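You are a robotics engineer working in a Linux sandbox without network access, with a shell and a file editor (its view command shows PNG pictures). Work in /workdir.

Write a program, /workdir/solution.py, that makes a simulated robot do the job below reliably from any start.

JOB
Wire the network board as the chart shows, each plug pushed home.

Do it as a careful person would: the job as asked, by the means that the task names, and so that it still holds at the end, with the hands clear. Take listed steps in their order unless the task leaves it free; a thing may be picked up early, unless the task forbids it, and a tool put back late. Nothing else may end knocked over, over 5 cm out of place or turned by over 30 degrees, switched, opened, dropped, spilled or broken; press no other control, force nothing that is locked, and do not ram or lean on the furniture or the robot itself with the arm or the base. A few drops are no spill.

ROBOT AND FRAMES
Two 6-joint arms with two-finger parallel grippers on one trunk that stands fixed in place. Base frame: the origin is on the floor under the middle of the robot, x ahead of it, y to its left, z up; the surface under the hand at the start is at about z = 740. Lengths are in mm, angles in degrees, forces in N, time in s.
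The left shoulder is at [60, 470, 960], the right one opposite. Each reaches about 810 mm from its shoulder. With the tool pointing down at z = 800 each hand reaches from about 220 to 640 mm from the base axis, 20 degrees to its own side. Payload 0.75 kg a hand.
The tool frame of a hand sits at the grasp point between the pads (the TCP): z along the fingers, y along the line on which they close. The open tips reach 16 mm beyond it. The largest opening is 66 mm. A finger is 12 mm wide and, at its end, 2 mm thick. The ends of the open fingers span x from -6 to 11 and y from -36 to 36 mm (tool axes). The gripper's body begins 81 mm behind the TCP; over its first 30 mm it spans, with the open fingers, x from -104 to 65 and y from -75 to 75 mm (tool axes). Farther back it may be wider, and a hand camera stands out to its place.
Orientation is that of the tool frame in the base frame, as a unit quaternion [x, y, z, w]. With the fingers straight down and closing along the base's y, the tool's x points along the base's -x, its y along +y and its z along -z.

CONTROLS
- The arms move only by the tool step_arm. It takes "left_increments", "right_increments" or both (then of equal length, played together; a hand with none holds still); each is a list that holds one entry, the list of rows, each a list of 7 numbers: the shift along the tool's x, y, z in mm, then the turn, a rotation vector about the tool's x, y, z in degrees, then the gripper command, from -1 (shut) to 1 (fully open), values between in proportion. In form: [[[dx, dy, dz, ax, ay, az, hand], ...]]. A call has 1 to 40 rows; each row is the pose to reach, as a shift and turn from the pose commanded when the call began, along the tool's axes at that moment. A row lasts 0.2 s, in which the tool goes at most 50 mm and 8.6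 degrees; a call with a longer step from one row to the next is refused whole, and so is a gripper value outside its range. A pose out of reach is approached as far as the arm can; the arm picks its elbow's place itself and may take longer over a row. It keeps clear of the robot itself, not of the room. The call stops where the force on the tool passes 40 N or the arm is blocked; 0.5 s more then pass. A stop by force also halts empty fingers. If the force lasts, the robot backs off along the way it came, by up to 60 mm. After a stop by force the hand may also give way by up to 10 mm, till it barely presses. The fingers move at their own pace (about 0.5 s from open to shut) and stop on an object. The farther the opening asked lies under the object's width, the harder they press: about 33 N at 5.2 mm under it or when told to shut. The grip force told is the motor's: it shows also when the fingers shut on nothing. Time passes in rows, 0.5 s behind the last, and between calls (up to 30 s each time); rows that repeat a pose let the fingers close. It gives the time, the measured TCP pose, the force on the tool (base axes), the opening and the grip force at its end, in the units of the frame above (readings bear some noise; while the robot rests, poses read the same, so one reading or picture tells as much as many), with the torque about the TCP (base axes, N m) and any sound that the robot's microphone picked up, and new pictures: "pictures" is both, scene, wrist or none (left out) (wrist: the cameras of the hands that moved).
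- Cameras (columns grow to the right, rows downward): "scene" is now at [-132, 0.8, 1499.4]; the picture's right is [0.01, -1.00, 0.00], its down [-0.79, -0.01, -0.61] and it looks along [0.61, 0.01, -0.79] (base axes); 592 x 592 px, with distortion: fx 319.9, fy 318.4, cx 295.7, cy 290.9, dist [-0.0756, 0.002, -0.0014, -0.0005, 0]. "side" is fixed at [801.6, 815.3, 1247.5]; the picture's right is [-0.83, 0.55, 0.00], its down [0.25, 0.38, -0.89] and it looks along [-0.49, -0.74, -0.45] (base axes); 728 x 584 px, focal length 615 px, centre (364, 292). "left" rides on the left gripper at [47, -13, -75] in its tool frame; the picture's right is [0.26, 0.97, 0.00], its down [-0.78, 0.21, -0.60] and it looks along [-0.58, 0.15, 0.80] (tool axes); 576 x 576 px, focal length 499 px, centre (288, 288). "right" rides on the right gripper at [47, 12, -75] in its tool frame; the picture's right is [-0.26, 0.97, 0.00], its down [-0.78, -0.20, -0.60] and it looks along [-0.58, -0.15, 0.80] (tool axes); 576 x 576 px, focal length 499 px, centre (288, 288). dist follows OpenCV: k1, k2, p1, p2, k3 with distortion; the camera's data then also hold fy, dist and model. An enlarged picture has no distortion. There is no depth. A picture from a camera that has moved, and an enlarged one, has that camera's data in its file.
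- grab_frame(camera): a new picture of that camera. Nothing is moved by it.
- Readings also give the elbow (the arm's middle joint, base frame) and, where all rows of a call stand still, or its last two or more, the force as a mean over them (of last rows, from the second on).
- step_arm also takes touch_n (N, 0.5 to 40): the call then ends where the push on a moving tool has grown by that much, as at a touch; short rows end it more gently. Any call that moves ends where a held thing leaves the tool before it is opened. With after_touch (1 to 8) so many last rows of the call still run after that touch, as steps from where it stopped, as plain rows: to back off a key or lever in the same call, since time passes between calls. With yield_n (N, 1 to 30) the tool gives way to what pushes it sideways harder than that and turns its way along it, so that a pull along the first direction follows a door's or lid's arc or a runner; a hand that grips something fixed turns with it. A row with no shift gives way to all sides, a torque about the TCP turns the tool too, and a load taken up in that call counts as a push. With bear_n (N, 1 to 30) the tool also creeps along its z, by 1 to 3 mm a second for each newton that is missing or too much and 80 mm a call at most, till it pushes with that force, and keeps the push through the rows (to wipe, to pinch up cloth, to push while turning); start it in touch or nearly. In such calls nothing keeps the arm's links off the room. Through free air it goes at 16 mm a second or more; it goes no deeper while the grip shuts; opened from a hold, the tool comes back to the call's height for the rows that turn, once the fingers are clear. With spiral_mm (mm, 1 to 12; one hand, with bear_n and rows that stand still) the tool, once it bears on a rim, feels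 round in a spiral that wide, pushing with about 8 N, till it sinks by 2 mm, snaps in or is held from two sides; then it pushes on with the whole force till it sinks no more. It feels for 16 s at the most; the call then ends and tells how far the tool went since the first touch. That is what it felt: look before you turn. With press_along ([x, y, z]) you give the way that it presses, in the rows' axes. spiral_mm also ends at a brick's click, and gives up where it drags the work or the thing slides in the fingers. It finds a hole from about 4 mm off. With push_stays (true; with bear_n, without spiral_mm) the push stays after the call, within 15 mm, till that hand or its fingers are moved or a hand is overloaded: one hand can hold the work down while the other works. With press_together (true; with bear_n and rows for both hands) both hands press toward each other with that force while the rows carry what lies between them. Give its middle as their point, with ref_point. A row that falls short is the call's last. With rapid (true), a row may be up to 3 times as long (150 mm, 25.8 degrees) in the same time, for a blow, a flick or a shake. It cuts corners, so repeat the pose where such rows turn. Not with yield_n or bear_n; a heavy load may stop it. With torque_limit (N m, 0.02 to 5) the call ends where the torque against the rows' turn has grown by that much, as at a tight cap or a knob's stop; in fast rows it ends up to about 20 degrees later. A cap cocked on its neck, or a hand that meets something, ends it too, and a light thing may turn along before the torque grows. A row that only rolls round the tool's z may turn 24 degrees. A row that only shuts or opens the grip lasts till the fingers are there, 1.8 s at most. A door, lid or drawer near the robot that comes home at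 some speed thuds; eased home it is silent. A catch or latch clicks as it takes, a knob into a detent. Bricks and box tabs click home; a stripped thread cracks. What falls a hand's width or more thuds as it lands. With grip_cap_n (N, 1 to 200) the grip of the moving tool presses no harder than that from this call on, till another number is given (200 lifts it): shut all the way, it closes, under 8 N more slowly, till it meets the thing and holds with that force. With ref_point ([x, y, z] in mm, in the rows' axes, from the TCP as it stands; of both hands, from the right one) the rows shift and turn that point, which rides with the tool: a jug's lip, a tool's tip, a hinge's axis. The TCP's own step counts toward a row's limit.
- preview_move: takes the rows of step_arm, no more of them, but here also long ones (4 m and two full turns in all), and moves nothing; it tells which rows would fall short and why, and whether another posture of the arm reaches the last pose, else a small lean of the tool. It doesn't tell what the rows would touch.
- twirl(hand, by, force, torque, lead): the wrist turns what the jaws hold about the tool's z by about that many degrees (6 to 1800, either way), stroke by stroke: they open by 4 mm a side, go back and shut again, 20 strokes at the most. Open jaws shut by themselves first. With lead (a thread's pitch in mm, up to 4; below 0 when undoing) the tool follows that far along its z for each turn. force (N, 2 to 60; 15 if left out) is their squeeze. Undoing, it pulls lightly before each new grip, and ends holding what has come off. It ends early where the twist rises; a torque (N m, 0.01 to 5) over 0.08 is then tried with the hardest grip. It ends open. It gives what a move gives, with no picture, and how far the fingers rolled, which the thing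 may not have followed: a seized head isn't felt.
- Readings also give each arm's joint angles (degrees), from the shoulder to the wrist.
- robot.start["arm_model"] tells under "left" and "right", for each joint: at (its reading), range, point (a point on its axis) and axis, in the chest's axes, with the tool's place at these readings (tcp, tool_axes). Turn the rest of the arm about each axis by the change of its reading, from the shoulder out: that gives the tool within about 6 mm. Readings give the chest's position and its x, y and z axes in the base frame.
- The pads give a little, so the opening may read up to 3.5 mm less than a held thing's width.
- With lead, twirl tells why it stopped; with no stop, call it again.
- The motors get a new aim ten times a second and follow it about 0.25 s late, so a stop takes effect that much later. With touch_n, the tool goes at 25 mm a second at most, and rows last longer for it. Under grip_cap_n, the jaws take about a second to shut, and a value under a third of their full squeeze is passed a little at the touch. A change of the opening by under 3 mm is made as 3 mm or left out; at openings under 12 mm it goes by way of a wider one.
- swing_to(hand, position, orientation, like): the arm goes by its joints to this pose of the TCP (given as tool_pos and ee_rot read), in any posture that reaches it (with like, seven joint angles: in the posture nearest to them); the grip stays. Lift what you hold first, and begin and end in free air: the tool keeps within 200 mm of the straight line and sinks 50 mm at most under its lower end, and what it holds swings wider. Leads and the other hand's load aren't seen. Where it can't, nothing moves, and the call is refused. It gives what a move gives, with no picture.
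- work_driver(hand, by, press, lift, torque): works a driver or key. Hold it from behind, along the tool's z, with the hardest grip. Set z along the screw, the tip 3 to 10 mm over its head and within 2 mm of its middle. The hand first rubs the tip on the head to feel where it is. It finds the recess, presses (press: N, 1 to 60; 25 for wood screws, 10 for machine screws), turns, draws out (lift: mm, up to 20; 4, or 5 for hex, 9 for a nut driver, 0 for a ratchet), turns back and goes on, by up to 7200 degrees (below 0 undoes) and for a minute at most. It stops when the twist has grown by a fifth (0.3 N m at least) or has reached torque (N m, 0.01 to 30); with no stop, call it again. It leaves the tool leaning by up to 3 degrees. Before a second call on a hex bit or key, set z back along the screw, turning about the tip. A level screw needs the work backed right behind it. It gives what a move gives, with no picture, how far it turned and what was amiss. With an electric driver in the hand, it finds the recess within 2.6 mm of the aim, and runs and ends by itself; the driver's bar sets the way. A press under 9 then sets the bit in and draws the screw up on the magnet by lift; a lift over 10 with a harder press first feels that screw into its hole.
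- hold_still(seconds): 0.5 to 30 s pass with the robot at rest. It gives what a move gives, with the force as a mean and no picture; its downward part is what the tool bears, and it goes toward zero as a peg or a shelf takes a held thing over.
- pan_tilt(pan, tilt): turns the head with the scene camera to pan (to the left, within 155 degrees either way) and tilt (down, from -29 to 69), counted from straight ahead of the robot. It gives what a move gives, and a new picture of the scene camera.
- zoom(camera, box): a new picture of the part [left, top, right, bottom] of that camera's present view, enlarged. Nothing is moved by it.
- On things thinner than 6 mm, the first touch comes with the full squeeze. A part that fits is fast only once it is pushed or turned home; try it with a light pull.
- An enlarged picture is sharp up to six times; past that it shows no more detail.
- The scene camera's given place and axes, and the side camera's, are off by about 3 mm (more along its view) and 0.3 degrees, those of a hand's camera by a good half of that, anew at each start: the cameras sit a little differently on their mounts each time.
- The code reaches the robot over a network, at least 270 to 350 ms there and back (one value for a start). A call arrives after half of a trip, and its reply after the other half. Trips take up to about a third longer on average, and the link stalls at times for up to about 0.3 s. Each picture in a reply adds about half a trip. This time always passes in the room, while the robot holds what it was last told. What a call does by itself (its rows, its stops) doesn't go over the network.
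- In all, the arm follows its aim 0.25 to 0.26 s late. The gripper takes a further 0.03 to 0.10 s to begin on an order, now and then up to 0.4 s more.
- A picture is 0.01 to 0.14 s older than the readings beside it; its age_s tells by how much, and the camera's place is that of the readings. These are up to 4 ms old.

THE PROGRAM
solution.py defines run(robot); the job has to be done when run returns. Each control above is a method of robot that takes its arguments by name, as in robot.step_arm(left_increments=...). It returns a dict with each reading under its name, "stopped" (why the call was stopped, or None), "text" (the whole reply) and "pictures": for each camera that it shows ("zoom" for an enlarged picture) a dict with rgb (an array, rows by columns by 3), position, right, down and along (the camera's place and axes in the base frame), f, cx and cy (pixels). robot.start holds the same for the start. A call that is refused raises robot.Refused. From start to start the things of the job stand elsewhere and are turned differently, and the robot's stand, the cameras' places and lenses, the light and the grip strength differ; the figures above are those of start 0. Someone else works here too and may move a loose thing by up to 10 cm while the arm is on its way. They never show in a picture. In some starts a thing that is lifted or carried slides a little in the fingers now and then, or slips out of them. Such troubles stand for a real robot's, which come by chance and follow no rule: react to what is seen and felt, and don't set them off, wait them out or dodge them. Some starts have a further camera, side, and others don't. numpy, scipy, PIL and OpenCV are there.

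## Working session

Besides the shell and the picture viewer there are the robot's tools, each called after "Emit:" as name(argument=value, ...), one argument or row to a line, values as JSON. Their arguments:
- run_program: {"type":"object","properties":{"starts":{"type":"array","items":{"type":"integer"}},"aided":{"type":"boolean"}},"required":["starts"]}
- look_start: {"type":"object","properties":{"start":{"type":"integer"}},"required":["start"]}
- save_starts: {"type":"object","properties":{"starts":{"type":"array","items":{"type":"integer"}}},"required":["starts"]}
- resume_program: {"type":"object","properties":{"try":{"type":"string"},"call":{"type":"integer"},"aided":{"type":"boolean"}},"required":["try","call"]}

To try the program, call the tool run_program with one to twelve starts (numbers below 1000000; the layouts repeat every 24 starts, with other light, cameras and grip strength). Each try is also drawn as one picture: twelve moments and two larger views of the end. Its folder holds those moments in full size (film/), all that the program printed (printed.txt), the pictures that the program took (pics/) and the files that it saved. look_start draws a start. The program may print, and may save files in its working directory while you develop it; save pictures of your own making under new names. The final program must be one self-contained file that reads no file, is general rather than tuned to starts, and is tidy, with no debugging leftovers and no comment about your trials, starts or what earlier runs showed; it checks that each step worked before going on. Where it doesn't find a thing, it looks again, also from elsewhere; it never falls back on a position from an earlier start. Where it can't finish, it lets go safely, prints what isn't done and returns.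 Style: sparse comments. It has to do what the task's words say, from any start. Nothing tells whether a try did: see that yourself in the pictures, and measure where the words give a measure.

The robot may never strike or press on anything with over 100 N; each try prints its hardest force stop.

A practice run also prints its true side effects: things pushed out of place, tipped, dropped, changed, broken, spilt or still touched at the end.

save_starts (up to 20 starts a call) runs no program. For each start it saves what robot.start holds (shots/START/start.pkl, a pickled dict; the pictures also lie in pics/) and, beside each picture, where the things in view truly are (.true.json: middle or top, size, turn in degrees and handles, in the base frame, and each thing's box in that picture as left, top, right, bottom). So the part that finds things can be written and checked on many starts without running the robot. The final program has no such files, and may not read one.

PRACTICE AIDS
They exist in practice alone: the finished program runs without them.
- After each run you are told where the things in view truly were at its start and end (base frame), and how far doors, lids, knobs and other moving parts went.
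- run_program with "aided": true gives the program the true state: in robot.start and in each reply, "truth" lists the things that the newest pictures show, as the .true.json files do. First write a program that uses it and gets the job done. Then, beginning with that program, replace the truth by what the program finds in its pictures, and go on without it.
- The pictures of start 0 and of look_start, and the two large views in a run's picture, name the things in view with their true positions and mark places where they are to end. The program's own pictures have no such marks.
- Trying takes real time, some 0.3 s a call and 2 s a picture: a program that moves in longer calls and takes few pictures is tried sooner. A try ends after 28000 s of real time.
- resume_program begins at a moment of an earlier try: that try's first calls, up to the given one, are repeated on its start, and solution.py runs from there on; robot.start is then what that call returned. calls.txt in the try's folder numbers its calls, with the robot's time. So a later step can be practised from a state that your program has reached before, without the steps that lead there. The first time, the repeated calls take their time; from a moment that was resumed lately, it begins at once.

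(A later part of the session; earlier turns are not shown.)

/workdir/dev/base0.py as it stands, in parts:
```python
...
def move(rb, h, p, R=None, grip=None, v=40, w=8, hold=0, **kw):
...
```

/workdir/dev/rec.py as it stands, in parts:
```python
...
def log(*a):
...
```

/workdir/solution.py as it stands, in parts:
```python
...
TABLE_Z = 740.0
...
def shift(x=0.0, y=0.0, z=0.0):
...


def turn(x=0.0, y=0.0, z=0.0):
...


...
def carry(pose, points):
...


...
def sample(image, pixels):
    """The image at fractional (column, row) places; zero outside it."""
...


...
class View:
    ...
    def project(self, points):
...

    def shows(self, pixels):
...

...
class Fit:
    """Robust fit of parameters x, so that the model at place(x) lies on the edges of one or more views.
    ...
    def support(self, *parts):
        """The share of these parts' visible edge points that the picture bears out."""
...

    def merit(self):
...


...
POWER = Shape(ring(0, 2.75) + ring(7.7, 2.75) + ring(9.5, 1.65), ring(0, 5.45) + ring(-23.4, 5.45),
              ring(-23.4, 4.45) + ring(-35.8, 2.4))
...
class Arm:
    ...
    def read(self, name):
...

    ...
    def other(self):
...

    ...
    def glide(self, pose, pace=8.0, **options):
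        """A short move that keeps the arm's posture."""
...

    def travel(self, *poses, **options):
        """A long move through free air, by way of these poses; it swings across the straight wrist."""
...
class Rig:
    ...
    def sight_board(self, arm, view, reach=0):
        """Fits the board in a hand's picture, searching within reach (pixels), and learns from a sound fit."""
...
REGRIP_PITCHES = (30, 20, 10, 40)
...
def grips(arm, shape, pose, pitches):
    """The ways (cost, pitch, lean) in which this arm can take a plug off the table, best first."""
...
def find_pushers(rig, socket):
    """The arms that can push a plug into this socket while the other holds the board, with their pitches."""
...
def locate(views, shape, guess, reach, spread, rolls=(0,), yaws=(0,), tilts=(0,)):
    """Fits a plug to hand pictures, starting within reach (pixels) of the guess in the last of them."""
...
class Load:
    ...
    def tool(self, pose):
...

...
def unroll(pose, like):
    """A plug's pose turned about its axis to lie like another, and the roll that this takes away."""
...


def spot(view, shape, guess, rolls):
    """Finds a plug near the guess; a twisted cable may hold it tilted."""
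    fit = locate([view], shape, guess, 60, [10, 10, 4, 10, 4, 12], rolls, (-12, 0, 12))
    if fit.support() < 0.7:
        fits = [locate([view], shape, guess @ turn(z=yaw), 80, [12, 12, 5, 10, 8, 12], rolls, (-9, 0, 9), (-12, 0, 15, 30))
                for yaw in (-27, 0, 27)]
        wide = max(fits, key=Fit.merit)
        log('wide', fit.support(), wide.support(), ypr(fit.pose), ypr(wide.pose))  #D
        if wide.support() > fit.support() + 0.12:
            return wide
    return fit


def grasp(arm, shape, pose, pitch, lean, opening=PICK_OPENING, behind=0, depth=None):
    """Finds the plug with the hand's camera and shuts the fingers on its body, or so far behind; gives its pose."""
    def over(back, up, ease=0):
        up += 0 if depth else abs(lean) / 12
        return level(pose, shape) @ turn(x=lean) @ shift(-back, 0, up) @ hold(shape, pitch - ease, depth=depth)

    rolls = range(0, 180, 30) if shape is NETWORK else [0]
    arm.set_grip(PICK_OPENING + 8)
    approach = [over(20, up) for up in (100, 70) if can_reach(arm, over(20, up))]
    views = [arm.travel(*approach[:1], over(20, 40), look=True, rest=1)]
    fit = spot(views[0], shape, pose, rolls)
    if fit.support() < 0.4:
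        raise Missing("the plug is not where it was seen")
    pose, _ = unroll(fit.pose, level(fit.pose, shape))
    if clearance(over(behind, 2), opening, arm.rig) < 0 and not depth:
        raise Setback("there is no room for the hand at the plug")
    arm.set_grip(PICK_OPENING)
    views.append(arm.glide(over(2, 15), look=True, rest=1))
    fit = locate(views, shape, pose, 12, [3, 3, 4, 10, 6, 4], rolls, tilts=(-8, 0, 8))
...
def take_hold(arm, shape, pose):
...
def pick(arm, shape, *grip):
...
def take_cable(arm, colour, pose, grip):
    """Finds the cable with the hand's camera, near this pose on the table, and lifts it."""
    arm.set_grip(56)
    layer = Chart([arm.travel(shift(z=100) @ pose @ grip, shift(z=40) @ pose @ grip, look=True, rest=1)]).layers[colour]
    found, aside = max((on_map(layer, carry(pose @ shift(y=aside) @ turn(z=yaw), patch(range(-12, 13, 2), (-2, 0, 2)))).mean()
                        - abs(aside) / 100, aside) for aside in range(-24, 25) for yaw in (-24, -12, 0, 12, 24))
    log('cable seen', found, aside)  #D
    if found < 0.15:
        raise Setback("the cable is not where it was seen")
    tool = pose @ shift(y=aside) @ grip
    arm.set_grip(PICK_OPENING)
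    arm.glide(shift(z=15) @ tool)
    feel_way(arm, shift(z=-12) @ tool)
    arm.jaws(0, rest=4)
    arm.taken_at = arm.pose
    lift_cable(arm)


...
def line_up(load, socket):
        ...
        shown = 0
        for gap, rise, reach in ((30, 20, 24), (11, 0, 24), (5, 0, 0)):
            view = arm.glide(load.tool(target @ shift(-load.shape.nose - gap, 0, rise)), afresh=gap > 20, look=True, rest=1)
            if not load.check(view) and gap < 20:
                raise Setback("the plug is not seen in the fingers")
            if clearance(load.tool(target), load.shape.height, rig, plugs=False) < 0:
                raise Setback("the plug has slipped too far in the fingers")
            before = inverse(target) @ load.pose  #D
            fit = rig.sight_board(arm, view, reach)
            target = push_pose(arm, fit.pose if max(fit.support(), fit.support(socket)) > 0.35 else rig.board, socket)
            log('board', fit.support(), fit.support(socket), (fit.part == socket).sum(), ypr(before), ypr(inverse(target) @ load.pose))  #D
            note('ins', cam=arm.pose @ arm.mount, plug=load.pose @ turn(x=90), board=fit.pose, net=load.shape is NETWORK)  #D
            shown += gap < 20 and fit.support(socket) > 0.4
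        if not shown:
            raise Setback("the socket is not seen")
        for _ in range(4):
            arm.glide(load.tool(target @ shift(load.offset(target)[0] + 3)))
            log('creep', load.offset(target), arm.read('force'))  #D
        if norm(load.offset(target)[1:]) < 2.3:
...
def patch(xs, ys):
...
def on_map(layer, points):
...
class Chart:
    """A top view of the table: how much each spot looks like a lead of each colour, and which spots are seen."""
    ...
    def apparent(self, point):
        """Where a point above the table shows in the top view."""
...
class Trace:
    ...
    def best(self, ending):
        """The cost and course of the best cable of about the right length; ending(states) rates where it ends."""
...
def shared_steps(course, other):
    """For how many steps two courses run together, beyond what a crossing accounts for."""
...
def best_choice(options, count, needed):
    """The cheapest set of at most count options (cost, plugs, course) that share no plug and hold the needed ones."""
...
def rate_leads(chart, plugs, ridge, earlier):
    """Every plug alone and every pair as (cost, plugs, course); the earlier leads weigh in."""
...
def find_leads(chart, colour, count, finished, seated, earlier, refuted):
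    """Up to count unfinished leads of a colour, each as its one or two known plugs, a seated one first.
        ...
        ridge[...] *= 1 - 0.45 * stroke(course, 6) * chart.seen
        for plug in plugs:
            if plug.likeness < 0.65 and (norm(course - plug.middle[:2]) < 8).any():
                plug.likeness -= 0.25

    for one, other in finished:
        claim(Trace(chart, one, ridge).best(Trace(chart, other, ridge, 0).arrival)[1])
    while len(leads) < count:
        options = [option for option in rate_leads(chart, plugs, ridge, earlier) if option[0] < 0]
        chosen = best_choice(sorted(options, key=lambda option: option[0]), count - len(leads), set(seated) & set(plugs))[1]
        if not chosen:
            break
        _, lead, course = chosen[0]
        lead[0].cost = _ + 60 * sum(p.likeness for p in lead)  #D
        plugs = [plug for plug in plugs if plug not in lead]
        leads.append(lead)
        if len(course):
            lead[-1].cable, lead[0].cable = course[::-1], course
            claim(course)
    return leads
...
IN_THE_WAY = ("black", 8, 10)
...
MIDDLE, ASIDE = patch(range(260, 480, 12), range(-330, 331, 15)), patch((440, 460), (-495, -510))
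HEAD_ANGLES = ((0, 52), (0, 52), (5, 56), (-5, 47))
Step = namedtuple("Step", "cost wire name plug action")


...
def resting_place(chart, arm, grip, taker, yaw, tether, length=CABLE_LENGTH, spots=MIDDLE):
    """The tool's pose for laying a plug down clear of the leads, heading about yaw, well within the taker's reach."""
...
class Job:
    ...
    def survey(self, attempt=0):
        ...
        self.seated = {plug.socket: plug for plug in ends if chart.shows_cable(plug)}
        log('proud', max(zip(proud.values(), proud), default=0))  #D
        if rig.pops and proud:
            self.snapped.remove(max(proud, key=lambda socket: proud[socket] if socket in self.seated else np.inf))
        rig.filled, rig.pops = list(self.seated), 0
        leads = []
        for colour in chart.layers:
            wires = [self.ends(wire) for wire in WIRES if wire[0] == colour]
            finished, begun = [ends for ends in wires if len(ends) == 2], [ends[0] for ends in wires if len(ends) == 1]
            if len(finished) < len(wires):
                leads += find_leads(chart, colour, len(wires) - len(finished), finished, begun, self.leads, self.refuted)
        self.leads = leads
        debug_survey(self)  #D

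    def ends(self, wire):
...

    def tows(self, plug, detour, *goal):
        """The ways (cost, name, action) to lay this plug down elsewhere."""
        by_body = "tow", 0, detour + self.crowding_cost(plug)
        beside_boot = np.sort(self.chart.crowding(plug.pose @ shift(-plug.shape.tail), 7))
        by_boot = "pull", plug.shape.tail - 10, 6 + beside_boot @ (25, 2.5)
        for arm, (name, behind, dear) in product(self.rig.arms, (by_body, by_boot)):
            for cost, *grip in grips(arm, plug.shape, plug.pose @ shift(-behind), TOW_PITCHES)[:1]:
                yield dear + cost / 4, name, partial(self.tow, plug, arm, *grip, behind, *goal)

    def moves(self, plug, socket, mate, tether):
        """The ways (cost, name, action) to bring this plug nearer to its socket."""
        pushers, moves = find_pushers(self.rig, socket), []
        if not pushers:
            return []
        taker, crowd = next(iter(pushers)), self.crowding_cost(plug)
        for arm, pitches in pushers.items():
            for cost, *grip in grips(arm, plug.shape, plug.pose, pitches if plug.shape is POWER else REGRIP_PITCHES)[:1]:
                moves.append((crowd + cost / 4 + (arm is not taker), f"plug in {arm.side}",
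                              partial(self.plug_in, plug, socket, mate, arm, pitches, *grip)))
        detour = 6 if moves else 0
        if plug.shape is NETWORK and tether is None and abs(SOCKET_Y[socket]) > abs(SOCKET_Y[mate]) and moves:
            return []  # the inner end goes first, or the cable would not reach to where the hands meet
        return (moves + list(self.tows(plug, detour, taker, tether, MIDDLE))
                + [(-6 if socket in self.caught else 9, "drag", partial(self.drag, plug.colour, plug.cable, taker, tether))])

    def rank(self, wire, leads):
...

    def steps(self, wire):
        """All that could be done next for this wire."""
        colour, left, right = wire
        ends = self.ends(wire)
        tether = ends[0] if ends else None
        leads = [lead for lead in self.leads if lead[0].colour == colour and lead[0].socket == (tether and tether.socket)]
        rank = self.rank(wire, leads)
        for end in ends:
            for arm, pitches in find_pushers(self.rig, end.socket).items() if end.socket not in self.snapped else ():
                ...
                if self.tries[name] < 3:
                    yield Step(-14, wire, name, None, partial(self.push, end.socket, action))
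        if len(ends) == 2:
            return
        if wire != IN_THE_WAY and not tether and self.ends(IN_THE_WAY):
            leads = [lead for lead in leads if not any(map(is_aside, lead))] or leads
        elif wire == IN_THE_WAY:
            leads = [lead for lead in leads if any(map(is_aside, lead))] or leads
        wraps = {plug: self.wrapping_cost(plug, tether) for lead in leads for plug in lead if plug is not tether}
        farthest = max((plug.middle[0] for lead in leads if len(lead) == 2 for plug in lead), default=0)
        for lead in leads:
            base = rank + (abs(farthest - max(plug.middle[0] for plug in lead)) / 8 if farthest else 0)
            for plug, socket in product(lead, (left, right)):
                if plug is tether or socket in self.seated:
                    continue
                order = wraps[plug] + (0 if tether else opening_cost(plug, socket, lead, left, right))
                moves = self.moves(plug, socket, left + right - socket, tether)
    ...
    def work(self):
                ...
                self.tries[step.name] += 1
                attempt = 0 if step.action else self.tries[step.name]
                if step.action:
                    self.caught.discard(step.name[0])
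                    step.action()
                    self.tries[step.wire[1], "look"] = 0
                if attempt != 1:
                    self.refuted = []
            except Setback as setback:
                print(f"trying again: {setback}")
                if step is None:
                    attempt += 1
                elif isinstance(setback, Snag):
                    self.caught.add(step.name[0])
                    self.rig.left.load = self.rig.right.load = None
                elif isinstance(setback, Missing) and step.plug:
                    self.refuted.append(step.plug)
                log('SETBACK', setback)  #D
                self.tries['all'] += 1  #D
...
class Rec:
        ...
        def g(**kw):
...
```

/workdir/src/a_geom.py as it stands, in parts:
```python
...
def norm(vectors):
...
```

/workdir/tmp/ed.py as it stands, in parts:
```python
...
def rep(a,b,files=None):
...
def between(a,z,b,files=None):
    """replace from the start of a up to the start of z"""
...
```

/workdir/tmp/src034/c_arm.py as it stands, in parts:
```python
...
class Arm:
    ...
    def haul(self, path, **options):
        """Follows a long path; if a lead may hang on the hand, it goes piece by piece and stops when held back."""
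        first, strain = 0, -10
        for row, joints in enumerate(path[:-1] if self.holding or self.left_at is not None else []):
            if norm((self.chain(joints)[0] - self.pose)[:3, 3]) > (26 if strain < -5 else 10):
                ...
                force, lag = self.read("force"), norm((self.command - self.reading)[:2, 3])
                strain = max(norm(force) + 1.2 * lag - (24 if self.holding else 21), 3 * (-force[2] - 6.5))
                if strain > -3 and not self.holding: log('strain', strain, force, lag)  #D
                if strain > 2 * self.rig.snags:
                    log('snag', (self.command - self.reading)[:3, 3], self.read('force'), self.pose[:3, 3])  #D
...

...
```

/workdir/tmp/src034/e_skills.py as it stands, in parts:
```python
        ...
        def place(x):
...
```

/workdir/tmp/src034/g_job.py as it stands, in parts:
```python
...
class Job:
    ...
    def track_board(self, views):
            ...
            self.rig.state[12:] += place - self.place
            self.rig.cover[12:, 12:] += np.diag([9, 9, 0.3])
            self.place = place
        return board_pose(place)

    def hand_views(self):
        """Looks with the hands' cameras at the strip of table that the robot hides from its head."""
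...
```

```bash
cd /workdir; cat > tmp/p25.py <<'E'
from ed import *
rep('''                strain = max(norm(force) + 1.2 * lag - (24 if self.holding else 21), 3 * (-force[2] - 6.5))
                if strain > -3 and not self.holding: log('strain', strain, force, lag)  #D
''','''                pull, weight = (24, 6.5) if self.holding else (21, 7.5)
                strain = max(norm(force) + 1.2 * lag - pull, 3 * (-force[2] - weight))
''')
rep('''        """Follows a long path; if a lead may hang on the hand, it goes piece by piece and stops when held back."""
''','''        """Follows a long path; if a lead may hang on the hand, it goes piece by piece and stops when held back.
        After each snag it pulls a little harder, as long as the board stays in its place."""
''')
rep('''            self.rig.cover[12:, 12:] += np.diag([9, 9, 0.3])
            self.place = place
''','''            self.rig.cover[12:, 12:] += np.diag([9, 9, 0.3])
            if norm((place - self.place)[:2]) > 8:
                self.rig.snags = 0
            self.place = place
''')
E
PYTHONPATH=tmp python tmp/p25.py; cat src/a_geom.py src/b_models.py
```

```text
"""Wires the network board: finds the leads, then plugs each end in under the hand cameras' guidance."""
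from collections import Counter, namedtuple
from contextlib import suppress
from functools import partial
from itertools import permutations, product

import cv2
import numpy as np
from scipy import ndimage
from scipy.optimize import least_squares
from scipy.spatial import cKDTree
from scipy.spatial.transform import Rotation

TABLE_Z = 740.0


# ---------------------------------------------------------------- geometry

def rigid(axes=np.eye(3), at=(0, 0, 0)):
    pose = np.eye(4)
    pose[:3, :3], pose[:3, 3] = axes, at
    return pose


def shift(x=0.0, y=0.0, z=0.0):
    return rigid(at=(x, y, z))


def turn(x=0.0, y=0.0, z=0.0):
    return rigid(cv2.Rodrigues(np.radians([x, y, z]))[0])


def twist(six):
    """The pose given by a shift (mm) and a rotation vector (degrees)."""
    return shift(*six[:3]) @ turn(*six[3:])


def untwist(pose):
    return np.r_[pose[:3, 3], Rotation.from_matrix(pose[:3, :3]).as_rotvec(degrees=True)]


def inverse(pose):
    return rigid(pose[:3, :3].T, -pose[:3, :3].T @ pose[:3, 3])


def carry(pose, points):
    return np.asarray(points, float) @ pose[:3, :3].T + pose[:3, 3]


def norm(vectors):
    return np.linalg.norm(vectors, axis=-1)


def unit(vectors):
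    return vectors / (norm(vectors)[..., None] + 1e-12)


def wrap(angle):
    return (angle + 180) % 360 - 180


def heading(direction):
    return np.degrees(np.arctan2(direction[1], direction[0]))


def sample(image, pixels):
    """The image at fractional (column, row) places; zero outside it."""
    flat = np.asarray(pixels, np.float32).reshape(-1, 2)
    rows = np.pad(flat, ((0, 1024 - len(flat) % 1024), (0, 0))).reshape(-1, 1024, 2)
    values = cv2.remap(image, rows, None, cv2.INTER_LINEAR).reshape(-1, *image.shape[2:])
    return values[:len(flat)].reshape(np.shape(pixels)[:-1] + image.shape[2:])


# ---------------------------------------------------------------- fitting edge models to pictures

class View:
    """A picture with its pinhole camera; `free` marks the pixels that the gripper does not cover."""

    def __init__(self, picture):
        self.rgb = cv2.GaussianBlur(np.asarray(picture["rgb"], np.float32), (0, 0), 0.7)
        self.focal = np.array([picture["f"], picture.get("fy", picture["f"])])
        self.centre = np.array([picture["cx"], picture["cy"]]) - 0.5
        u, _, v = np.linalg.svd(np.array([picture[k] for k in ("right", "down", "along")], float).T)
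        self.pose = rigid(u @ v, picture["position"])
        self.free = np.zeros(self.rgb.shape[:2], np.float32)
        self.free[2:-2, 2:-2] = 1

    def pixels(self, points):
        """Where points in the camera's own frame show."""
        depth = points[..., 2:]
        return np.where(depth > 10, points[..., :2] / np.maximum(depth, 10) * self.focal + self.centre, -1e4)

    def project(self, points):
        return self.pixels(carry(inverse(self.pose), points))

    def shows(self, pixels):
        return sample(self.free, pixels) > 0.99

    def hide(self, outline):
        cv2.fillPoly(self.free, [np.int32(outline)], 0)
        cv2.polylines(self.free, [np.int32(outline)], True, 0, 6)


class Edges:
    """Points on edges with their tangents. Seen along the tangent, the picture is brighter on the left
    where sign is 1 and darker where it is -1; 0 stands for either. Weight 0 is for coarse search only."""

    def __init__(self, rows):
        self.rows = np.asarray(rows, float).reshape(-1, 9)
        self.points, self.tangents = self.rows[:, :3], self.rows[:, 3:6]
        self.sign, self.weight, self.part = self.rows[:, 6:].T

    def only(self, keep):
        return Edges(self.rows[keep])

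    def seen(self, view, in_camera):
        at = view.pixels(carry(in_camera, self.points))
        way = unit(view.pixels(carry(in_camera, self.points + 0.1 * self.tangents)) - at)
        return at, np.stack([way[:, 1], -way[:, 0]], -1)


def edge_line(start, end, step, sign, weight, part=-1):
    start, end = np.array(start, float), np.array(end, float)
    count = max(2, int(norm(end - start) / step))
    return [[*(start + (end - start) * t), *unit(end - start), sign, weight, part]
            for t in np.linspace(0, 1, count + 2)[1:-1]]


def find_edges(view, edges, in_camera, reach):
    """For each model point, the best step in the picture within reach across the edge."""
    at, normal = edges.seen(view, in_camera)
    steps = np.arange(-reach - 1.5, reach + 1.51, 0.5)
    line = at[:, None] + normal[:, None] * steps[:, None]
    colour = sample(view.rgb, line)
    change = colour[:, 4:] - colour[:, :-4]
    rise = np.where(edges.sign[:, None] == 0, norm(change) / 1.73, change.mean(2) * edges.sign[:, None])
    free = view.shows(line)
    before, here, after = rise[:, :-2], rise[:, 1:-1], rise[:, 2:]
    peaks = (here >= before) & (here >= after) & free[:, :-6] & free[:, 6:] & (here > 4)
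    merit = np.where(peaks, np.sqrt(np.abs(here)) * np.exp(-0.5 * (steps[3:-3] / reach) ** 2), 0)
    pick = np.arange(len(at)), merit.argmax(1)
    fine = 0.25 * (before[pick] - after[pick]) / np.minimum(before[pick] - 2 * here[pick] + after[pick], -1e-6)
    offset = steps[3:-3][pick[1]] + np.clip(fine, -0.5, 0.5)
    return at + normal * offset[:, None], normal, merit[pick] > 0, view.shows(at)


class Fit:
    """Robust fit of parameters x, so that the model at place(x) lies on the edges of one or more views.
    model(view, in_camera) gives the edges; spread is the prior's width round zero."""

    def __init__(self, views, model, place, spread, start=None, reaches=(6, 4, 3, 2, 2), noise=1.0):
        spread = np.asarray(spread, float)
        x = np.zeros(len(spread)) if start is None else np.array(start, float)
        for reach in reaches:
            matches, parts, hits = [], [], []
            for view in views:
                to_camera = inverse(view.pose)
                edges = model(view, to_camera @ place(x))
                edges = edges.only(edges.weight > 0)
                at, normal, found, shown = find_edges(view, edges, to_camera @ place(x), reach)
                found &= shown
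                matches.append((view, to_camera, edges.only(found), at[found], normal[found]))
                parts.append(edges.part[shown])
                hits.append(found[shown])

            def misses(x):
                pose = place(x)
                return np.concatenate([((view.pixels(carry(to_camera @ pose, edges.points)) - at) * normal).sum(1)
                                       for view, to_camera, edges, at, normal in matches])

            trust = np.concatenate([m[2].weight for m in matches]) / noise
            for _ in range(3):
                miss = misses(x)
                slope = np.stack([(misses(x + 0.01 * e) - miss) / 0.01 for e in np.eye(len(x))], 1)
                weight = trust ** 2 / (1 + (miss / (0.3 * reach)) ** 2) ** 2
                self.certainty = slope.T @ (slope * weight[:, None])
                x -= np.linalg.solve(self.certainty + np.diag(spread ** -2),
                                     slope.T @ (weight * miss) + x / spread ** 2)
        self.x, self.pose = x, place(x)
        self.part, self.hit = np.concatenate(parts), np.concatenate(hits)
        self.hit[self.hit.copy()] = np.abs(misses(x)) < 0.5 * reaches[-1]

    def support(self, *parts):
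        """The share of these parts' visible edge points that the picture bears out."""
        chosen = np.isin(self.part, parts) if parts else np.ones(len(self.hit), bool)
        return self.hit[chosen].sum() / max(chosen.sum(), 1)

    def merit(self):
        return (self.support() - 0.25) * len(self.hit)


def gradients(view, blur):
    """Unit-like gradient of brightness, and the structure tensor of colour for edges of either sign."""
    colour = np.log(cv2.GaussianBlur(view.rgb, (0, 0), blur) + 15)
    gx, gy = (cv2.Sobel(colour, -1, *order) / 8 for order in ((1, 0), (0, 1)))
    free = cv2.erode(view.free, np.ones((5, 5)))
    power = (gx ** 2 + gy ** 2).mean(2) + (0.025 / blur) ** 2
    signed = [g.mean(2) / np.sqrt(power) for g in (gx, gy)]
    unsigned = [(gx * gx - gy * gy).mean(2) / power, 2 * (gx * gy).mean(2) / power]
    return np.stack(signed + unsigned) * free


def slide(view, field, edges, in_camera, reach, step=2):
    """The shift in the picture that best lays the edges on the gradient field, and its score."""
    at, normal = edges.seen(view, in_camera)
    field, reach = field[:, ::step, ::step], int(reach / step)
    at = np.rint(at / step).astype(int)
    near = ((at >= -reach) & (at < np.array(field.shape[:0:-1]) + reach)).all(1)
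    padded = np.pad(field, ((0, 0), (2 * reach, 2 * reach), (2 * reach, 2 * reach)))
    score = np.zeros((2 * reach + 1, 2 * reach + 1), np.float32)
    for (col, row), (a, b), sign in zip(at[near] + reach, normal[near].tolist(), edges.sign[near].tolist()):
        patch = padded[:, row:row + 2 * reach + 1, col:col + 2 * reach + 1]
        if sign:
            score += sign * a * patch[0] + sign * b * patch[1]
        else:
            score += 0.7 * (a * a - b * b) * patch[2] + 1.4 * a * b * patch[3]
    row, col = np.unravel_index(score.argmax(), score.shape)
    return float(score.max()), (np.array([col, row]) - reach) * step


# ---------------------------------------------------------------- the board
# Board frame: origin on the table below the socket faces, x into the sockets, y to the left, z up.

SOCKET_Z = 32.2
SOCKET_Y = (293, 250, 177, 136, 95, 53, -18, -60, -102, -172, -216, -289)
NETWORK_SOCKETS = (1, 2, 4, 5, 9, 11)
DARK_SOCKETS = (2, 3, 4, 5, 9, 10)
BOXES = (  # left, right, height, depth, and the vents' front, back, left, right
    (320, 220, 60.0, 114.2, 51.9, 103.7, 306, 234),
    (204, 24, 58.0, 123.6, 47.9, 113.4, 179, 49),
    (10, -130, 56.0, 98.9, 50.6, 88.4, -10, -110),
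    (-144, -244, 79.6, 119.1, 45.7, 109.1, -158, -230),
    (-257, -321, 52.0, 71.2, 51.0, 60.6, -267, -313))


def board_edges():
    rows = []
    for socket, y in enumerate(SOCKET_Y):
        frame_sign = -1 if socket in DARK_SOCKETS else 1
        if socket in NETWORK_SOCKETS:
            for a, b, z, sign in ((6.5, 4.5, SOCKET_Z, 1), (9.55, 8.6, SOCKET_Z + 0.26, frame_sign)):
                corners = [(0, y + a, z + b), (0, y - a, z + b), (0, y - a, z - b), (0, y + a, z - b)]
                for k in range(4):
                    rows += edge_line(corners[k - 1], corners[k], 2.2 * b / 4.5, sign, 1, socket)
        else:
            for radius, sign in ((3.2, 1), (6.55, frame_sign)):
                rows += [[0, y + radius * np.cos(t), SOCKET_Z + radius * np.sin(t), 0, -np.sin(t), np.cos(t),
                          sign, 1, socket] for t in np.arange(16) * np.pi / 8]
    rows += edge_line((-1, 335, 2.2), (-1, -335, 2.2), 7.5, 1, 0.5)
    for y in (335, -335):
        rows += edge_line((60, y, 13.6), (0, y, 13.6), 7.5, 0, 0.3)
    for left, right, height, depth, front, back, vent_left, vent_right in BOXES:
        rows += edge_line((depth, left, height - 0.6), (depth, right, height - 0.6), 8, 0, 0.5)
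        rows += edge_line((front, vent_left, height), (front, vent_right, height), 12, -1, 0.3)
        rows += edge_line((back, vent_left, height), (back, vent_right, height), 12, 1, 0.3)
        rows += edge_line((0.7, left, height - 0.7), (0.7, right, height - 0.7), 8, 0, 0)
        for y in (left, right):
            rows += edge_line((0, y, 14), (0, y, height), 7.5, 0, 0)
            rows += edge_line((0, y, height), (depth, y, height), 13, 0, 0)
    return Edges(rows)


BOARD = board_edges()


def board_pose(place):
    return shift(place[0], place[1], TABLE_Z + 2) @ turn(z=place[2])


def socket_pose(board, socket):
    return board @ shift(0, SOCKET_Y[socket], SOCKET_Z)


def search(view, field, edges, in_camera, rolls, depths, reach):
    """Coarse search over the camera's roll, distance and aim; gives the model's best pose in the camera."""
    tries = [turn(z=roll) @ shift(z=depth) @ in_camera for roll in rolls for depth in depths]
    found = [slide(view, field, edges, pose, reach) for pose in tries]
    best = int(np.argmax([score for score, _ in found]))
    across, down = np.degrees(found[best][1] / view.focal)
    return turn(-down, across) @ tries[best]


# ---------------------------------------------------------------- the fingers

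FINGER = np.array([(12.85, 13.24, -9.0), (8.47, 0.14, 16.11), (-1.65, -0.13, 15.42), (-14.16, 3.38, -19.0)])


def finger_outlines(opening):
    return [(side, (FINGER + (0, opening / 2, 0)) * (1, side, 1)) for side in (1, -1)]


def finger_edges(opening):
    return Edges([row for side, line in finger_outlines(opening) for start, end in zip(line, line[1:])
                  for row in edge_line(start, end, 1.5, -side, 1)])


def hide_fingers(view, tool, opening):
    for _, line in finger_outlines(opening):
        outer, back, front, inner = view.project(carry(tool, line))
        view.hide([back + 3000 * unit(outer - back), back, front, front + 3000 * unit(inner - front)])


# ---------------------------------------------------------------- the plugs
# Plug frame: origin in the middle of the shoulder where the nose leaves the body, x along the nose, z up.

def ring(x, radius):
    return [(x, radius * np.cos(t), radius * np.sin(t)) for t in np.arange(40) * np.pi / 20]


def oblong(x, half_y, half_z):
    return [(x, a * half_y, b * half_z) for a in (1, -1) for b in (1, -1)]


def rounded_box(length, half_y, half_z, radius):
    octant = unit(np.array([(a, b, 4.0 - a - b) for a in range(5) for b in range(5 - a)]))
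    corner = np.array([length / 2, half_y, half_z]) + radius * (octant - 1)
    return np.concatenate([corner * (a, b, c) for a in (1, -1) for b in (1, -1) for c in (1, -1)]) - (length / 2, 0, 0)


NOSE, BODY, BOOT = range(3)


class Shape:
    """A plug as three convex solids, one behind the other."""

    def __init__(self, nose, body, boot):
        self.solids = [np.array(solid, float) for solid in (nose, body, boot)]
        self.nose = self.solids[NOSE][:, 0].max()
        self.body, self.tail = -self.solids[BODY][:, 0].min(), -self.solids[BOOT][:, 0].min()
        self.width, self.height = 2 * self.solids[BODY][:, 1:].max(0)

    def hulls(self, view, in_camera):
        for solid in self.solids:
            pixels = np.float32(view.pixels(carry(in_camera, solid)))
            order = cv2.convexHull(pixels, returnPoints=False)[:, 0]
            yield solid[order], pixels[order]

    def edges(self, view, in_camera):
        """The visible outlines of the three solids."""
        hulls = list(self.hulls(view, in_camera))
        from_behind = inverse(in_camera)[0, 3] < 0
        hidden_by = ((BODY,), (BOOT,), (BODY,)) if from_behind else ((), (NOSE, BOOT), (BODY,))
        rows = []
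        for part, (corners, pixels) in enumerate(hulls):
            sides = np.roll(corners, -1, 0) - corners
            ends = np.r_[0, np.cumsum(norm(np.roll(pixels, -1, 0) - pixels))]
            places = np.interp(np.arange(2, min(ends[-1], 1500), 4.0), ends, np.arange(len(ends)))
            side = places.astype(int)
            points = corners[side] + sides[side] * (places - side)[:, None]
            for point, tangent, pixel in zip(points, unit(sides[side]), view.pixels(carry(in_camera, points)).tolist()):
                if all(cv2.pointPolygonTest(hulls[other][1], pixel, True) < -2 for other in hidden_by[part]):
                    rows.append([*point, *tangent, 0, 1, part])
        return Edges(rows)


NETWORK = Shape(oblong(0, 4, 6.1) + oblong(10, 4, 6.1) + oblong(12, 3.2, 5.2), rounded_box(24, 6.5, 7.5, 1.6),
                ring(-24, 4.3) + ring(-36, 2.8))
POWER = Shape(ring(0, 2.75) + ring(7.7, 2.75) + ring(9.5, 1.65), ring(0, 5.45) + ring(-23.4, 5.45),
              ring(-23.4, 4.45) + ring(-35.8, 2.4))
```

```bash
cd /workdir; cat > mkfinal.sh <<'E'
#!/bin/bash
cd /workdir; cat src/*.py | grep -v '#D$' > solution.py; python -c "import solution"
E
chmod +x mkfinal.sh; ./mkfinal.sh; wc solution.py; cat > tmp/lint.py <<'E'
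import ast,re,builtins,collections
s=open('solution.py').read(); t=ast.parse(s)
loads=collections.Counter(n.id for n in ast.walk(t) if isinstance(n,ast.Name) and isinstance(n.ctx,ast.Load))
attrs=collections.Counter(n.attr for n in ast.walk(t) if isinstance(n,ast.Attribute) and isinstance(n.ctx,ast.Load))
top=set()
for n in t.body:
    if isinstance(n,(ast.Import,ast.ImportFrom)): top|={(a.asname or a.name) for a in n.names}
    elif isinstance(n,(ast.FunctionDef,ast.ClassDef)): top.add(n.name)
    elif isinstance(n,ast.Assign): top|={x.id for g in n.targets for x in ast.walk(g) if isinstance(x,ast.Name)}
print('unused top',[k for k in top if not loads[k]])
for c in ast.walk(t):
    if isinstance(c,ast.ClassDef):
        print(c.name,[f.name for f in c.body if isinstance(f,ast.FunctionDef) and not attrs[f.name] and f.name!='__init__'],end='; ')
print('\nunused attrs',{n.attr for n in ast.walk(t) if isinstance(n,ast.Attribute) and isinstance(n.ctx,ast.Store) and not attrs[n.attr]})
allst=set()
for f in ast.walk(t):
    if isinstance(f,ast.FunctionDef):
        st={n.id for n in ast.walk(f) if isinstance(n,ast.Name) and isinstance(n.ctx,ast.Store)}|{a.arg for x in ast.walk(f) if isinstance(x,ast.arguments) for a in x.args+x.kwonlyargs+[v for v in (x.vararg,x.kwarg) if v]}|{h.name for h in ast.walk(f) if isinstance(h,ast.ExceptHandler) and h.name}|{g.name for g in ast.walk(f) if isinstance(g,ast.FunctionDef) and g is not f}
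        ld={n.id for n in ast.walk(f) if isinstance(n,ast.Name) and isinstance(n.ctx,ast.Load)}; allst|=st
        if st-ld-{'_','self'}: print(f.name,'unused',st-ld-{'_','self'})
        if st&top: print(f.name,'shadows',st&top)
print('undefined',[k for k in loads if k not in top|allst|set(dir(builtins))])
print('long',[(i+1,len(l)) for i,l in enumerate(s.split('\n')) if len(l)>120])
E
python tmp/lint.py
```

```text
 1946 12000 96037 solution.py
unused top ['run', 'least_squares']
View []; Edges []; Fit []; Shape []; Setback []; Snag []; Missing []; Arm []; Rig []; Load []; Press []; Chart []; Plug []; Trace []; Job []; 
unused attrs set()
find_edges shadows {'pick'}
slide shadows {'patch'}
brace_pose shadows {'spot'}
hoist shadows {'spot'}
insert unused {'fit'}
find_board unused {'score'}
find_plugs shadows {'spot'}
__init__ unused {'layer'}
undefined []
long [(717, 123), (935, 123), (1023, 126), (1129, 124), (1201, 121), (1269, 124), (1361, 123), (1408, 126), (1436, 127), (1476, 130), (1477, 122), (1505, 121), (1532, 124), (1586, 124), (1699, 121), (1801, 121), (1846, 121), (1853, 125), (1856, 122), (1868, 122), (1872, 124), (1894, 136)]
```

```bash
cd /workdir; awk 'length>120 {print NR": "$0}' solution.py
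```

```text
717:     """How far the hand stays from the board and the plugs in it, from what stands beside it and from the robot's plate."""
935:         fits = [locate([view], shape, guess @ turn(z=yaw), 80, [12, 12, 5, 10, 8, 12], rolls, (-9, 0, 9), (-12, 0, 15, 30))
1023:     found, aside = max((on_map(layer, carry(pose @ shift(y=aside) @ turn(z=yaw), patch(range(-12, 13, 2), (-2, 0, 2)))).mean()
1129:             view = arm.glide(load.tool(target @ shift(-load.shape.nose - gap, 0, rise)), afresh=gap > 20, look=True, rest=1)
1201:     load = take_hold(arm, shape, grasp(arm, shape, target @ shift(-4), pitch, unroll(target, arm.rig.board)[1], depth=8))
1269:     mouth, body = (sample(view.rgb, view.project(carry(socket, patch((x - 1, x, x + 1), (-1, 0, 1))))) for x in (-1.5, -14))
1361:         return np.mean([on_map(layer, self.apparent(carry(plug.pose, (-back, 0, -2)))) for back in range(32, 52, 3)]) > 0.5
1408:     scores = np.array([(on_map(maybe, spots[:, None] + carry(turn(z=yaw), points)[:, :2]) @ lopsided).max(1) for yaw in yaws])
1436:             cost += 1.5 * (2 - on_map(ridge, at) - on_map(ridge, at - step / 2)) + (bend / 45) ** 2 + ((bend - bent) / 20) ** 2
1476:         rest = [(other_cost + (2 if len(plugs + others) == 4 else 0.5) * shared_steps(course, other_course), others, other_course)
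1477:                 for other_cost, others, other_course in options[index + 1:] if count > 1 and not set(others) & set(plugs)]
1505:             yield (min(cost, untraced) - 60 * (plug.likeness + other.likeness) - (6 if earlier else 15) * twins + memory,
1532:         chosen = best_choice(sorted(options, key=lambda option: option[0]), count - len(leads), set(seated) & set(plugs))[1]
1586:     poses = np.array([shift(x, y, TABLE_Z + 7) @ turn(z=yaw + more) for x, y, _ in spots for more in (-40, -20, 0, 20, 40)])
1699:                 leads += find_leads(chart, colour, len(wires) - len(finished), finished, begun, self.leads, self.refuted)
1801:                         goal = resting_place(self.chart, arm, shift(-trailing, 0, -4) @ grip, taker, yaw, tether, length)
1846:             for cost, *grip in grips(arm, plug.shape, plug.pose, pitches if plug.shape is POWER else REGRIP_PITCHES)[:1]:
1853:                 + [(-6 if socket in self.caught else 9, "drag", partial(self.drag, plug.colour, plug.cable, taker, tether))])
1856:         """A lead that is begun is finished first; but linked leads are both made fast before either crosses the table."""
1868:         leads = [lead for lead in self.leads if lead[0].colour == colour and lead[0].socket == (tether and tether.socket)]
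1872:                 name, action = (end.socket, f"push {arm.side}"), partial(push_again, arm, end.shape, end.socket, pitches[0])
1894:                         moves = [move for move in self.tows(plug, 0, self.rig.right, None, ASIDE) if self.rig.right in move[2].args[:2]]
```

```bash
cd /workdir; cat > tmp/p26.py <<'E'
from ed import *
rep('from scipy.optimize import least_squares\n','')
rep('''    pick = np.arange(len(at)), merit.argmax(1)
    fine = 0.25 * (before[pick] - after[pick]) / np.minimum(before[pick] - 2 * here[pick] + after[pick], -1e-6)
    offset = steps[3:-3][pick[1]] + np.clip(fine, -0.5, 0.5)
    return at + normal * offset[:, None], normal, merit[pick] > 0, view.shows(at)
''','''    best = np.arange(len(at)), merit.argmax(1)
    fine = 0.25 * (before[best] - after[best]) / np.minimum(before[best] - 2 * here[best] + after[best], -1e-6)
    offset = steps[3:-3][best[1]] + np.clip(fine, -0.5, 0.5)
    return at + normal * offset[:, None], normal, merit[best] > 0, view.shows(at)
''')
rep('''        patch = padded[:, row:row + 2 * reach + 1, col:col + 2 * reach + 1]
        if sign:
            score += sign * a * patch[0] + sign * b * patch[1]
        else:
            score += 0.7 * (a * a - b * b) * patch[2] + 1.4 * a * b * patch[3]
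''','''        window = padded[:, row:row + 2 * reach + 1, col:col + 2 * reach + 1]
        if sign:
            score += sign * a * window[0] + sign * b * window[1]
        else:
            score += 0.7 * (a * a - b * b) * window[2] + 1.4 * a * b * window[3]
''')
rep('def spot(view, shape, guess, rolls):','def sight_plug(view, shape, guess, rolls):')
rep('fit = spot(views[0], shape, pose, rolls)','fit = sight_plug(views[0], shape, pose, rolls)')
rep('''        fit = rig.sight_board(arm, view, reach)
        log('first sight', fit.support())  #D
''','''        rig.sight_board(arm, view, reach)
''')
rep('''"""How far the hand stays from the board and the plugs in it, from what stands beside it and from the robot's plate."""''',
    '''"""How far the hand stays from the board and its plugs, from what stands beside it and from the robot's plate."""''')
rep('''        fits = [locate([view], shape, guess @ turn(z=yaw), 80, [12, 12, 5, 10, 8, 12], rolls, (-9, 0, 9), (-12, 0, 15, 30))
                for yaw in (-27, 0, 27)]
        wide = max(fits, key=Fit.merit)
''','''        wide = max((locate([view], shape, guess @ turn(z=yaw), 80, [12, 12, 5, 10, 8, 12], rolls,
                           yaws=(-9, 0, 9), tilts=(-12, 0, 15, 30)) for yaw in (-27, 0, 27)), key=Fit.merit)
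''')
rep('''    layer = Chart([arm.travel(shift(z=100) @ pose @ grip, shift(z=40) @ pose @ grip, look=True, rest=1)]).layers[colour]
    found, aside = max((on_map(layer, carry(pose @ shift(y=aside) @ turn(z=yaw), patch(range(-12, 13, 2), (-2, 0, 2)))).mean()
                        - abs(aside) / 100, aside) for aside in range(-24, 25) for yaw in (-24, -12, 0, 12, 24))
''','''    view = arm.travel(shift(z=100) @ pose @ grip, shift(z=40) @ pose @ grip, look=True, rest=1)
    layer, strip = Chart([view]).layers[colour], patch(range(-12, 13, 2), (-2, 0, 2))
    found, aside = max((on_map(layer, carry(pose @ shift(y=y) @ turn(z=yaw), strip)).mean() - abs(y) / 100, y)
                       for y in range(-24, 25) for yaw in (-24, -12, 0, 12, 24))
''')
rep('''            view = arm.glide(load.tool(target @ shift(-load.shape.nose - gap, 0, rise)), afresh=gap > 20, look=True, rest=1)
''','''            tool = load.tool(target @ shift(-load.shape.nose - gap, 0, rise))
            view = arm.glide(tool, afresh=gap > 20, look=True, rest=1)
''')
rep('''    load = take_hold(arm, shape, grasp(arm, shape, target @ shift(-4), pitch, unroll(target, arm.rig.board)[1], depth=8))
''','''    _, lean = unroll(target, arm.rig.board)
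    load = take_hold(arm, shape, grasp(arm, shape, target @ shift(-4), pitch, lean, depth=8))
''')
rep('''    mouth, body = (sample(view.rgb, view.project(carry(socket, patch((x - 1, x, x + 1), (-1, 0, 1))))) for x in (-1.5, -14))
''','''    square = patch((-1, 0, 1), (-1, 0, 1))
    mouth, body = (sample(view.rgb, view.project(carry(socket @ shift(x), square))) for x in (-1.5, -14))
''')
rep('''        return np.mean([on_map(layer, self.apparent(carry(plug.pose, (-back, 0, -2)))) for back in range(32, 52, 3)]) > 0.5
''','''        behind = [self.apparent(carry(plug.pose, (-back, 0, -2))) for back in range(32, 52, 3)]
        return on_map(layer, behind).mean() > 0.5
''')
rep('''    scores = np.array([(on_map(maybe, spots[:, None] + carry(turn(z=yaw), points)[:, :2]) @ lopsided).max(1) for yaw in yaws])
''','''    scores = np.array([(on_map(maybe, spots[:, None] + carry(turn(z=yaw), points)[:, :2]) @ lopsided).max(1)
                       for yaw in yaws])
''')
rep('''            cost += 1.5 * (2 - on_map(ridge, at) - on_map(ridge, at - step / 2)) + (bend / 45) ** 2 + ((bend - bent) / 20) ** 2
''','''            astray = 2 - on_map(ridge, at) - on_map(ridge, at - step / 2)
            cost += 1.5 * astray + (bend / 45) ** 2 + ((bend - bent) / 20) ** 2
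''')
rep('''        rest = [(other_cost + (2 if len(plugs + others) == 4 else 0.5) * shared_steps(course, other_course), others, other_course)
                for other_cost, others, other_course in options[index + 1:] if count > 1 and not set(others) & set(plugs)]
''','''        rest = [(dear + (2 if len(plugs + others) == 4 else 0.5) * shared_steps(course, way), others, way)
                for dear, others, way in options[index + 1:] if count > 1 and not set(others) & set(plugs)]
''')
rep('''            yield (min(cost, untraced) - 60 * (plug.likeness + other.likeness) - (6 if earlier else 15) * twins + memory,
                   [plug, other], course if cost < untraced else course[:0])
''','''            merit = 60 * (plug.likeness + other.likeness) + (6 if earlier else 15) * twins
            yield min(cost, untraced) - merit + memory, [plug, other], course if cost < untraced else course[:0]
''')
rep('''        options = [option for option in rate_leads(chart, plugs, ridge, earlier) if option[0] < 0]
        chosen = best_choice(sorted(options, key=lambda option: option[0]), count - len(leads), set(seated) & set(plugs))[1]
''','''        options = [option for option in rate_leads(chart, plugs, ridge, earlier) if option[0] < 0]
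        options.sort(key=lambda option: option[0])
        _, chosen = best_choice(options, count - len(leads), set(seated) & set(plugs))
''')
rep('''    poses = np.array([shift(x, y, TABLE_Z + 7) @ turn(z=yaw + more) for x, y, _ in spots for more in (-40, -20, 0, 20, 40)])
''','''    poses = np.array([shift(x, y, TABLE_Z + 7) @ turn(z=yaw + more)
                      for x, y, _ in spots for more in (-40, -20, 0, 20, 40)])
''')
rep('''            finished, begun = [ends for ends in wires if len(ends) == 2], [ends[0] for ends in wires if len(ends) == 1]
            if len(finished) < len(wires):
                leads += find_leads(chart, colour, len(wires) - len(finished), finished, begun, self.leads, self.refuted)
''','''            done, begun = [ends for ends in wires if len(ends) == 2], [ends[0] for ends in wires if len(ends) == 1]
            if len(done) < len(wires):
                leads += find_leads(chart, colour, len(wires) - len(done), done, begun, self.leads, self.refuted)
''')
rep('''                        goal = resting_place(self.chart, arm, shift(-trailing, 0, -4) @ grip, taker, yaw, tether, length)
''','''                        behind = shift(-trailing, 0, -4) @ grip
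                        goal = resting_place(self.chart, arm, behind, taker, yaw, tether, length)
''')
rep('''            for cost, *grip in grips(arm, plug.shape, plug.pose, pitches if plug.shape is POWER else REGRIP_PITCHES)[:1]:
''','''            picks = grips(arm, plug.shape, plug.pose, pitches if plug.shape is POWER else REGRIP_PITCHES)
            for cost, *grip in picks[:1]:
''')
rep('''        return (moves + list(self.tows(plug, detour, taker, tether, MIDDLE))
                + [(-6 if socket in self.caught else 9, "drag", partial(self.drag, plug.colour, plug.cable, taker, tether))])
''','''        moves += self.tows(plug, self.rig.arms, detour, taker, tether, MIDDLE)
        drag = partial(self.drag, plug.colour, plug.cable, taker, tether)
        return moves + [(-6 if socket in self.caught else 9, "drag", drag)]
''')
rep('def tows(self, plug, detour, *goal):','def tows(self, plug, arms, detour, *goal):')
rep('for arm, (name, behind, dear) in product(self.rig.arms, (by_body, by_boot)):','for arm, (name, behind, dear) in product(arms, (by_body, by_boot)):')
rep('''moves = [move for move in self.tows(plug, 0, self.rig.right, None, ASIDE) if self.rig.right in move[2].args[:2]]''',
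    '''moves = self.tows(plug, [self.rig.right], 0, self.rig.right, None, ASIDE)''')
rep('''"""A lead that is begun is finished first; but linked leads are both made fast before either crosses the table."""''',
    '''"""A lead that is begun is finished first; but linked leads are both made fast before either is led across."""''')
between('''    def steps(self, wire):''','''        wraps = {plug''','''    def pushes(self, wire):
        """The steps that push on a plug which is in its socket but not known to be home."""
        for end in self.ends(wire):
            pushers = {} if end.socket in self.snapped else find_pushers(self.rig, end.socket)
            for arm, pitches in pushers.items():
                name, action = (end.socket, f"push {arm.side}"), partial(push_again, arm, end.shape, end.socket)
                if self.tries[name] < 3:
                    yield Step(-14, wire, name, None, partial(self.push, end.socket, partial(action, pitches[0])))

    def steps(self, wire):
        """All that could be done next for this wire."""
        yield from self.pushes(wire)
        (colour, left, right), ends = wire, self.ends(wire)
        if len(ends) == 2:
            return
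        tether, fast = (ends[0], ends[0].socket) if ends else (None, None)
        leads = [lead for lead in self.leads if lead[0].colour == colour and lead[0].socket == fast]
        rank = self.rank(wire, leads)
        if wire != IN_THE_WAY and not tether and self.ends(IN_THE_WAY):
            leads = [lead for lead in leads if not any(map(is_aside, lead))] or leads
        elif wire == IN_THE_WAY:
            leads = [lead for lead in leads if any(map(is_aside, lead))] or leads
''')
rep('''            except Setback as setback:
                print(f"trying again: {setback}")
''','''            except FAULTS as setback:
                print(f"trying again: {setback}")
''')
rep('''    except Setback as setback:
        print(f"the hands could not be cleared: {setback}")
''','''    except FAULTS as setback:
        print(f"the hands could not be cleared: {setback}")
''')
rep('''Step = namedtuple("Step", "cost wire name plug action")
''','''FAULTS = (Setback, ValueError, cv2.error)  # a fit may break down on a picture that shows too little
Step = namedtuple("Step", "cost wire name plug action")
''')
E
PYTHONPATH=tmp python tmp/p26.py; ./mkfinal.sh; python tmp/lint.py; sed -n '/^    def moves/,$p' solution.py
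```

```text
unused top ['run']
View []; Edges []; Fit []; Shape []; Setback []; Snag []; Missing []; Arm []; Rig []; Load []; Press []; Chart []; Plug []; Trace []; Job []; 
unused attrs set()
find_board unused {'score'}
__init__ unused {'layer'}
undefined []
long []
    def moves(self, plug, socket, mate, tether):
        """The ways (cost, name, action) to bring this plug nearer to its socket."""
        pushers, moves = find_pushers(self.rig, socket), []
        if not pushers:
            return []
        taker, crowd = next(iter(pushers)), self.crowding_cost(plug)
        for arm, pitches in pushers.items():
            picks = grips(arm, plug.shape, plug.pose, pitches if plug.shape is POWER else REGRIP_PITCHES)
            for cost, *grip in picks[:1]:
                moves.append((crowd + cost / 4 + (arm is not taker), f"plug in {arm.side}",
                              partial(self.plug_in, plug, socket, mate, arm, pitches, *grip)))
        detour = 6 if moves else 0
        if plug.shape is NETWORK and tether is None and abs(SOCKET_Y[socket]) > abs(SOCKET_Y[mate]) and moves:
            return []  # the inner end goes first, or the cable would not reach to where the hands meet
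        moves += self.tows(plug, self.rig.arms, detour, taker, tether, MIDDLE)
        drag = partial(self.drag, plug.colour, plug.cable, taker, tether)
        return moves + [(-6 if socket in self.caught else 9, "drag", drag)]

    def rank(self, wire, leads):
        """A lead that is begun is finished first; but linked leads are both made fast before either is led across."""
        if not self.ends(wire):
            return -8 if wire == self.wire else WIRES[wire]
        if wire[0] != "black" and any(map(self.is_under, leads)):
            return LINKED_RANK - 5 * (wire == self.wire)
        return ASIDE_RANK if wire == IN_THE_WAY else -8

    def pushes(self, wire):
        """The steps that push on a plug which is in its socket but not known to be home."""
        for end in self.ends(wire):
            pushers = {} if end.socket in self.snapped else find_pushers(self.rig, end.socket)
            for arm, pitches in pushers.items():
                name, action = (end.socket, f"push {arm.side}"), partial(push_again, arm, end.shape, end.socket)
                if self.tries[name] < 3:
                    yield Step(-14, wire, name, None, partial(self.push, end.socket, partial(action, pitches[0])))

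    def steps(self, wire):
        """All that could be done next for this wire."""
        yield from self.pushes(wire)
        (colour, left, right), ends = wire, self.ends(wire)
        if len(ends) == 2:
            return
        tether, fast = (ends[0], ends[0].socket) if ends else (None, None)
        leads = [lead for lead in self.leads if lead[0].colour == colour and lead[0].socket == fast]
        rank = self.rank(wire, leads)
        if wire != IN_THE_WAY and not tether and self.ends(IN_THE_WAY):
            leads = [lead for lead in leads if not any(map(is_aside, lead))] or leads
        elif wire == IN_THE_WAY:
            leads = [lead for lead in leads if any(map(is_aside, lead))] or leads
        wraps = {plug: self.wrapping_cost(plug, tether) for lead in leads for plug in lead if plug is not tether}
        farthest = max((plug.middle[0] for lead in leads if len(lead) == 2 for plug in lead), default=0)
        for lead in leads:
            base = rank + (abs(farthest - max(plug.middle[0] for plug in lead)) / 8 if farthest else 0)
            for plug, socket in product(lead, (left, right)):
                if plug is tether or socket in self.seated:
                    continue
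                order = wraps[plug] + (0 if tether else opening_cost(plug, socket, lead, left, right))
                moves = self.moves(plug, socket, left + right - socket, tether)
                if wire == IN_THE_WAY and not tether:
                    if any(map(is_aside, lead)):
                        order = 40 * (socket == left or is_aside(plug))
                    else:
                        moves = self.tows(plug, [self.rig.right], 0, self.rig.right, None, ASIDE)
                for cost, name, action in moves:
                    yield Step(base + order + cost, wire, (socket, name), plug, action)
            if lead == [tether]:
                socket = left + right - tether.socket
                for taker in list(find_pushers(self.rig, socket))[:1]:
                    action = partial(self.drag, colour, tether.cable[::-1], taker, tether)
                    yield Step(rank + 6, wire, (socket, "drag"), None, action)
        if self.tries[left, "look"] < 3:
            yield Step(rank + (18 + min(wraps.values()) if farthest else 3), wire, (left, "look"), None, None)

    def work(self):
        """Surveys the table and takes the cheapest step, over and over; what has been tried grows dearer."""
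        attempt = 0
        for _ in range(70):
            step = None
            try:
                self.let_go()
                self.survey(attempt)
                steps = [step for wire in self.open_wires() for step in self.steps(wire)]
                if not steps:
                    return
                step = min(steps, key=lambda step: step.cost + 3.5 * self.tries[step.name])
                self.wire = step.wire
                self.tries[step.name] += 1
                attempt = 0 if step.action else self.tries[step.name]
                if step.action:
                    self.caught.discard(step.name[0])
                    step.action()
                    self.tries[step.wire[1], "look"] = 0
                if attempt != 1:
                    self.refuted = []
            except FAULTS as setback:
                print(f"trying again: {setback}")
                if step is None:
                    attempt += 1
                elif isinstance(setback, Snag):
                    self.caught.add(step.name[0])
                    self.rig.left.load = self.rig.right.load = None
                elif isinstance(setback, Missing) and step.plug:
                    self.refuted.append(step.plug)


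def run(robot):
    job = Job(robot)
    job.work()
    try:
        job.let_go()
    except FAULTS as setback:
        print(f"the hands could not be cleared: {setback}")
    for colour, left, right in job.open_wires():
        print(f"not done: the {colour} lead from {SOCKET_NAMES[left]} to {SOCKET_NAMES[right]}")
    print(f"{len(job.snapped & set(job.seated))} of {len(SOCKET_NAMES)} plugs are home")
```

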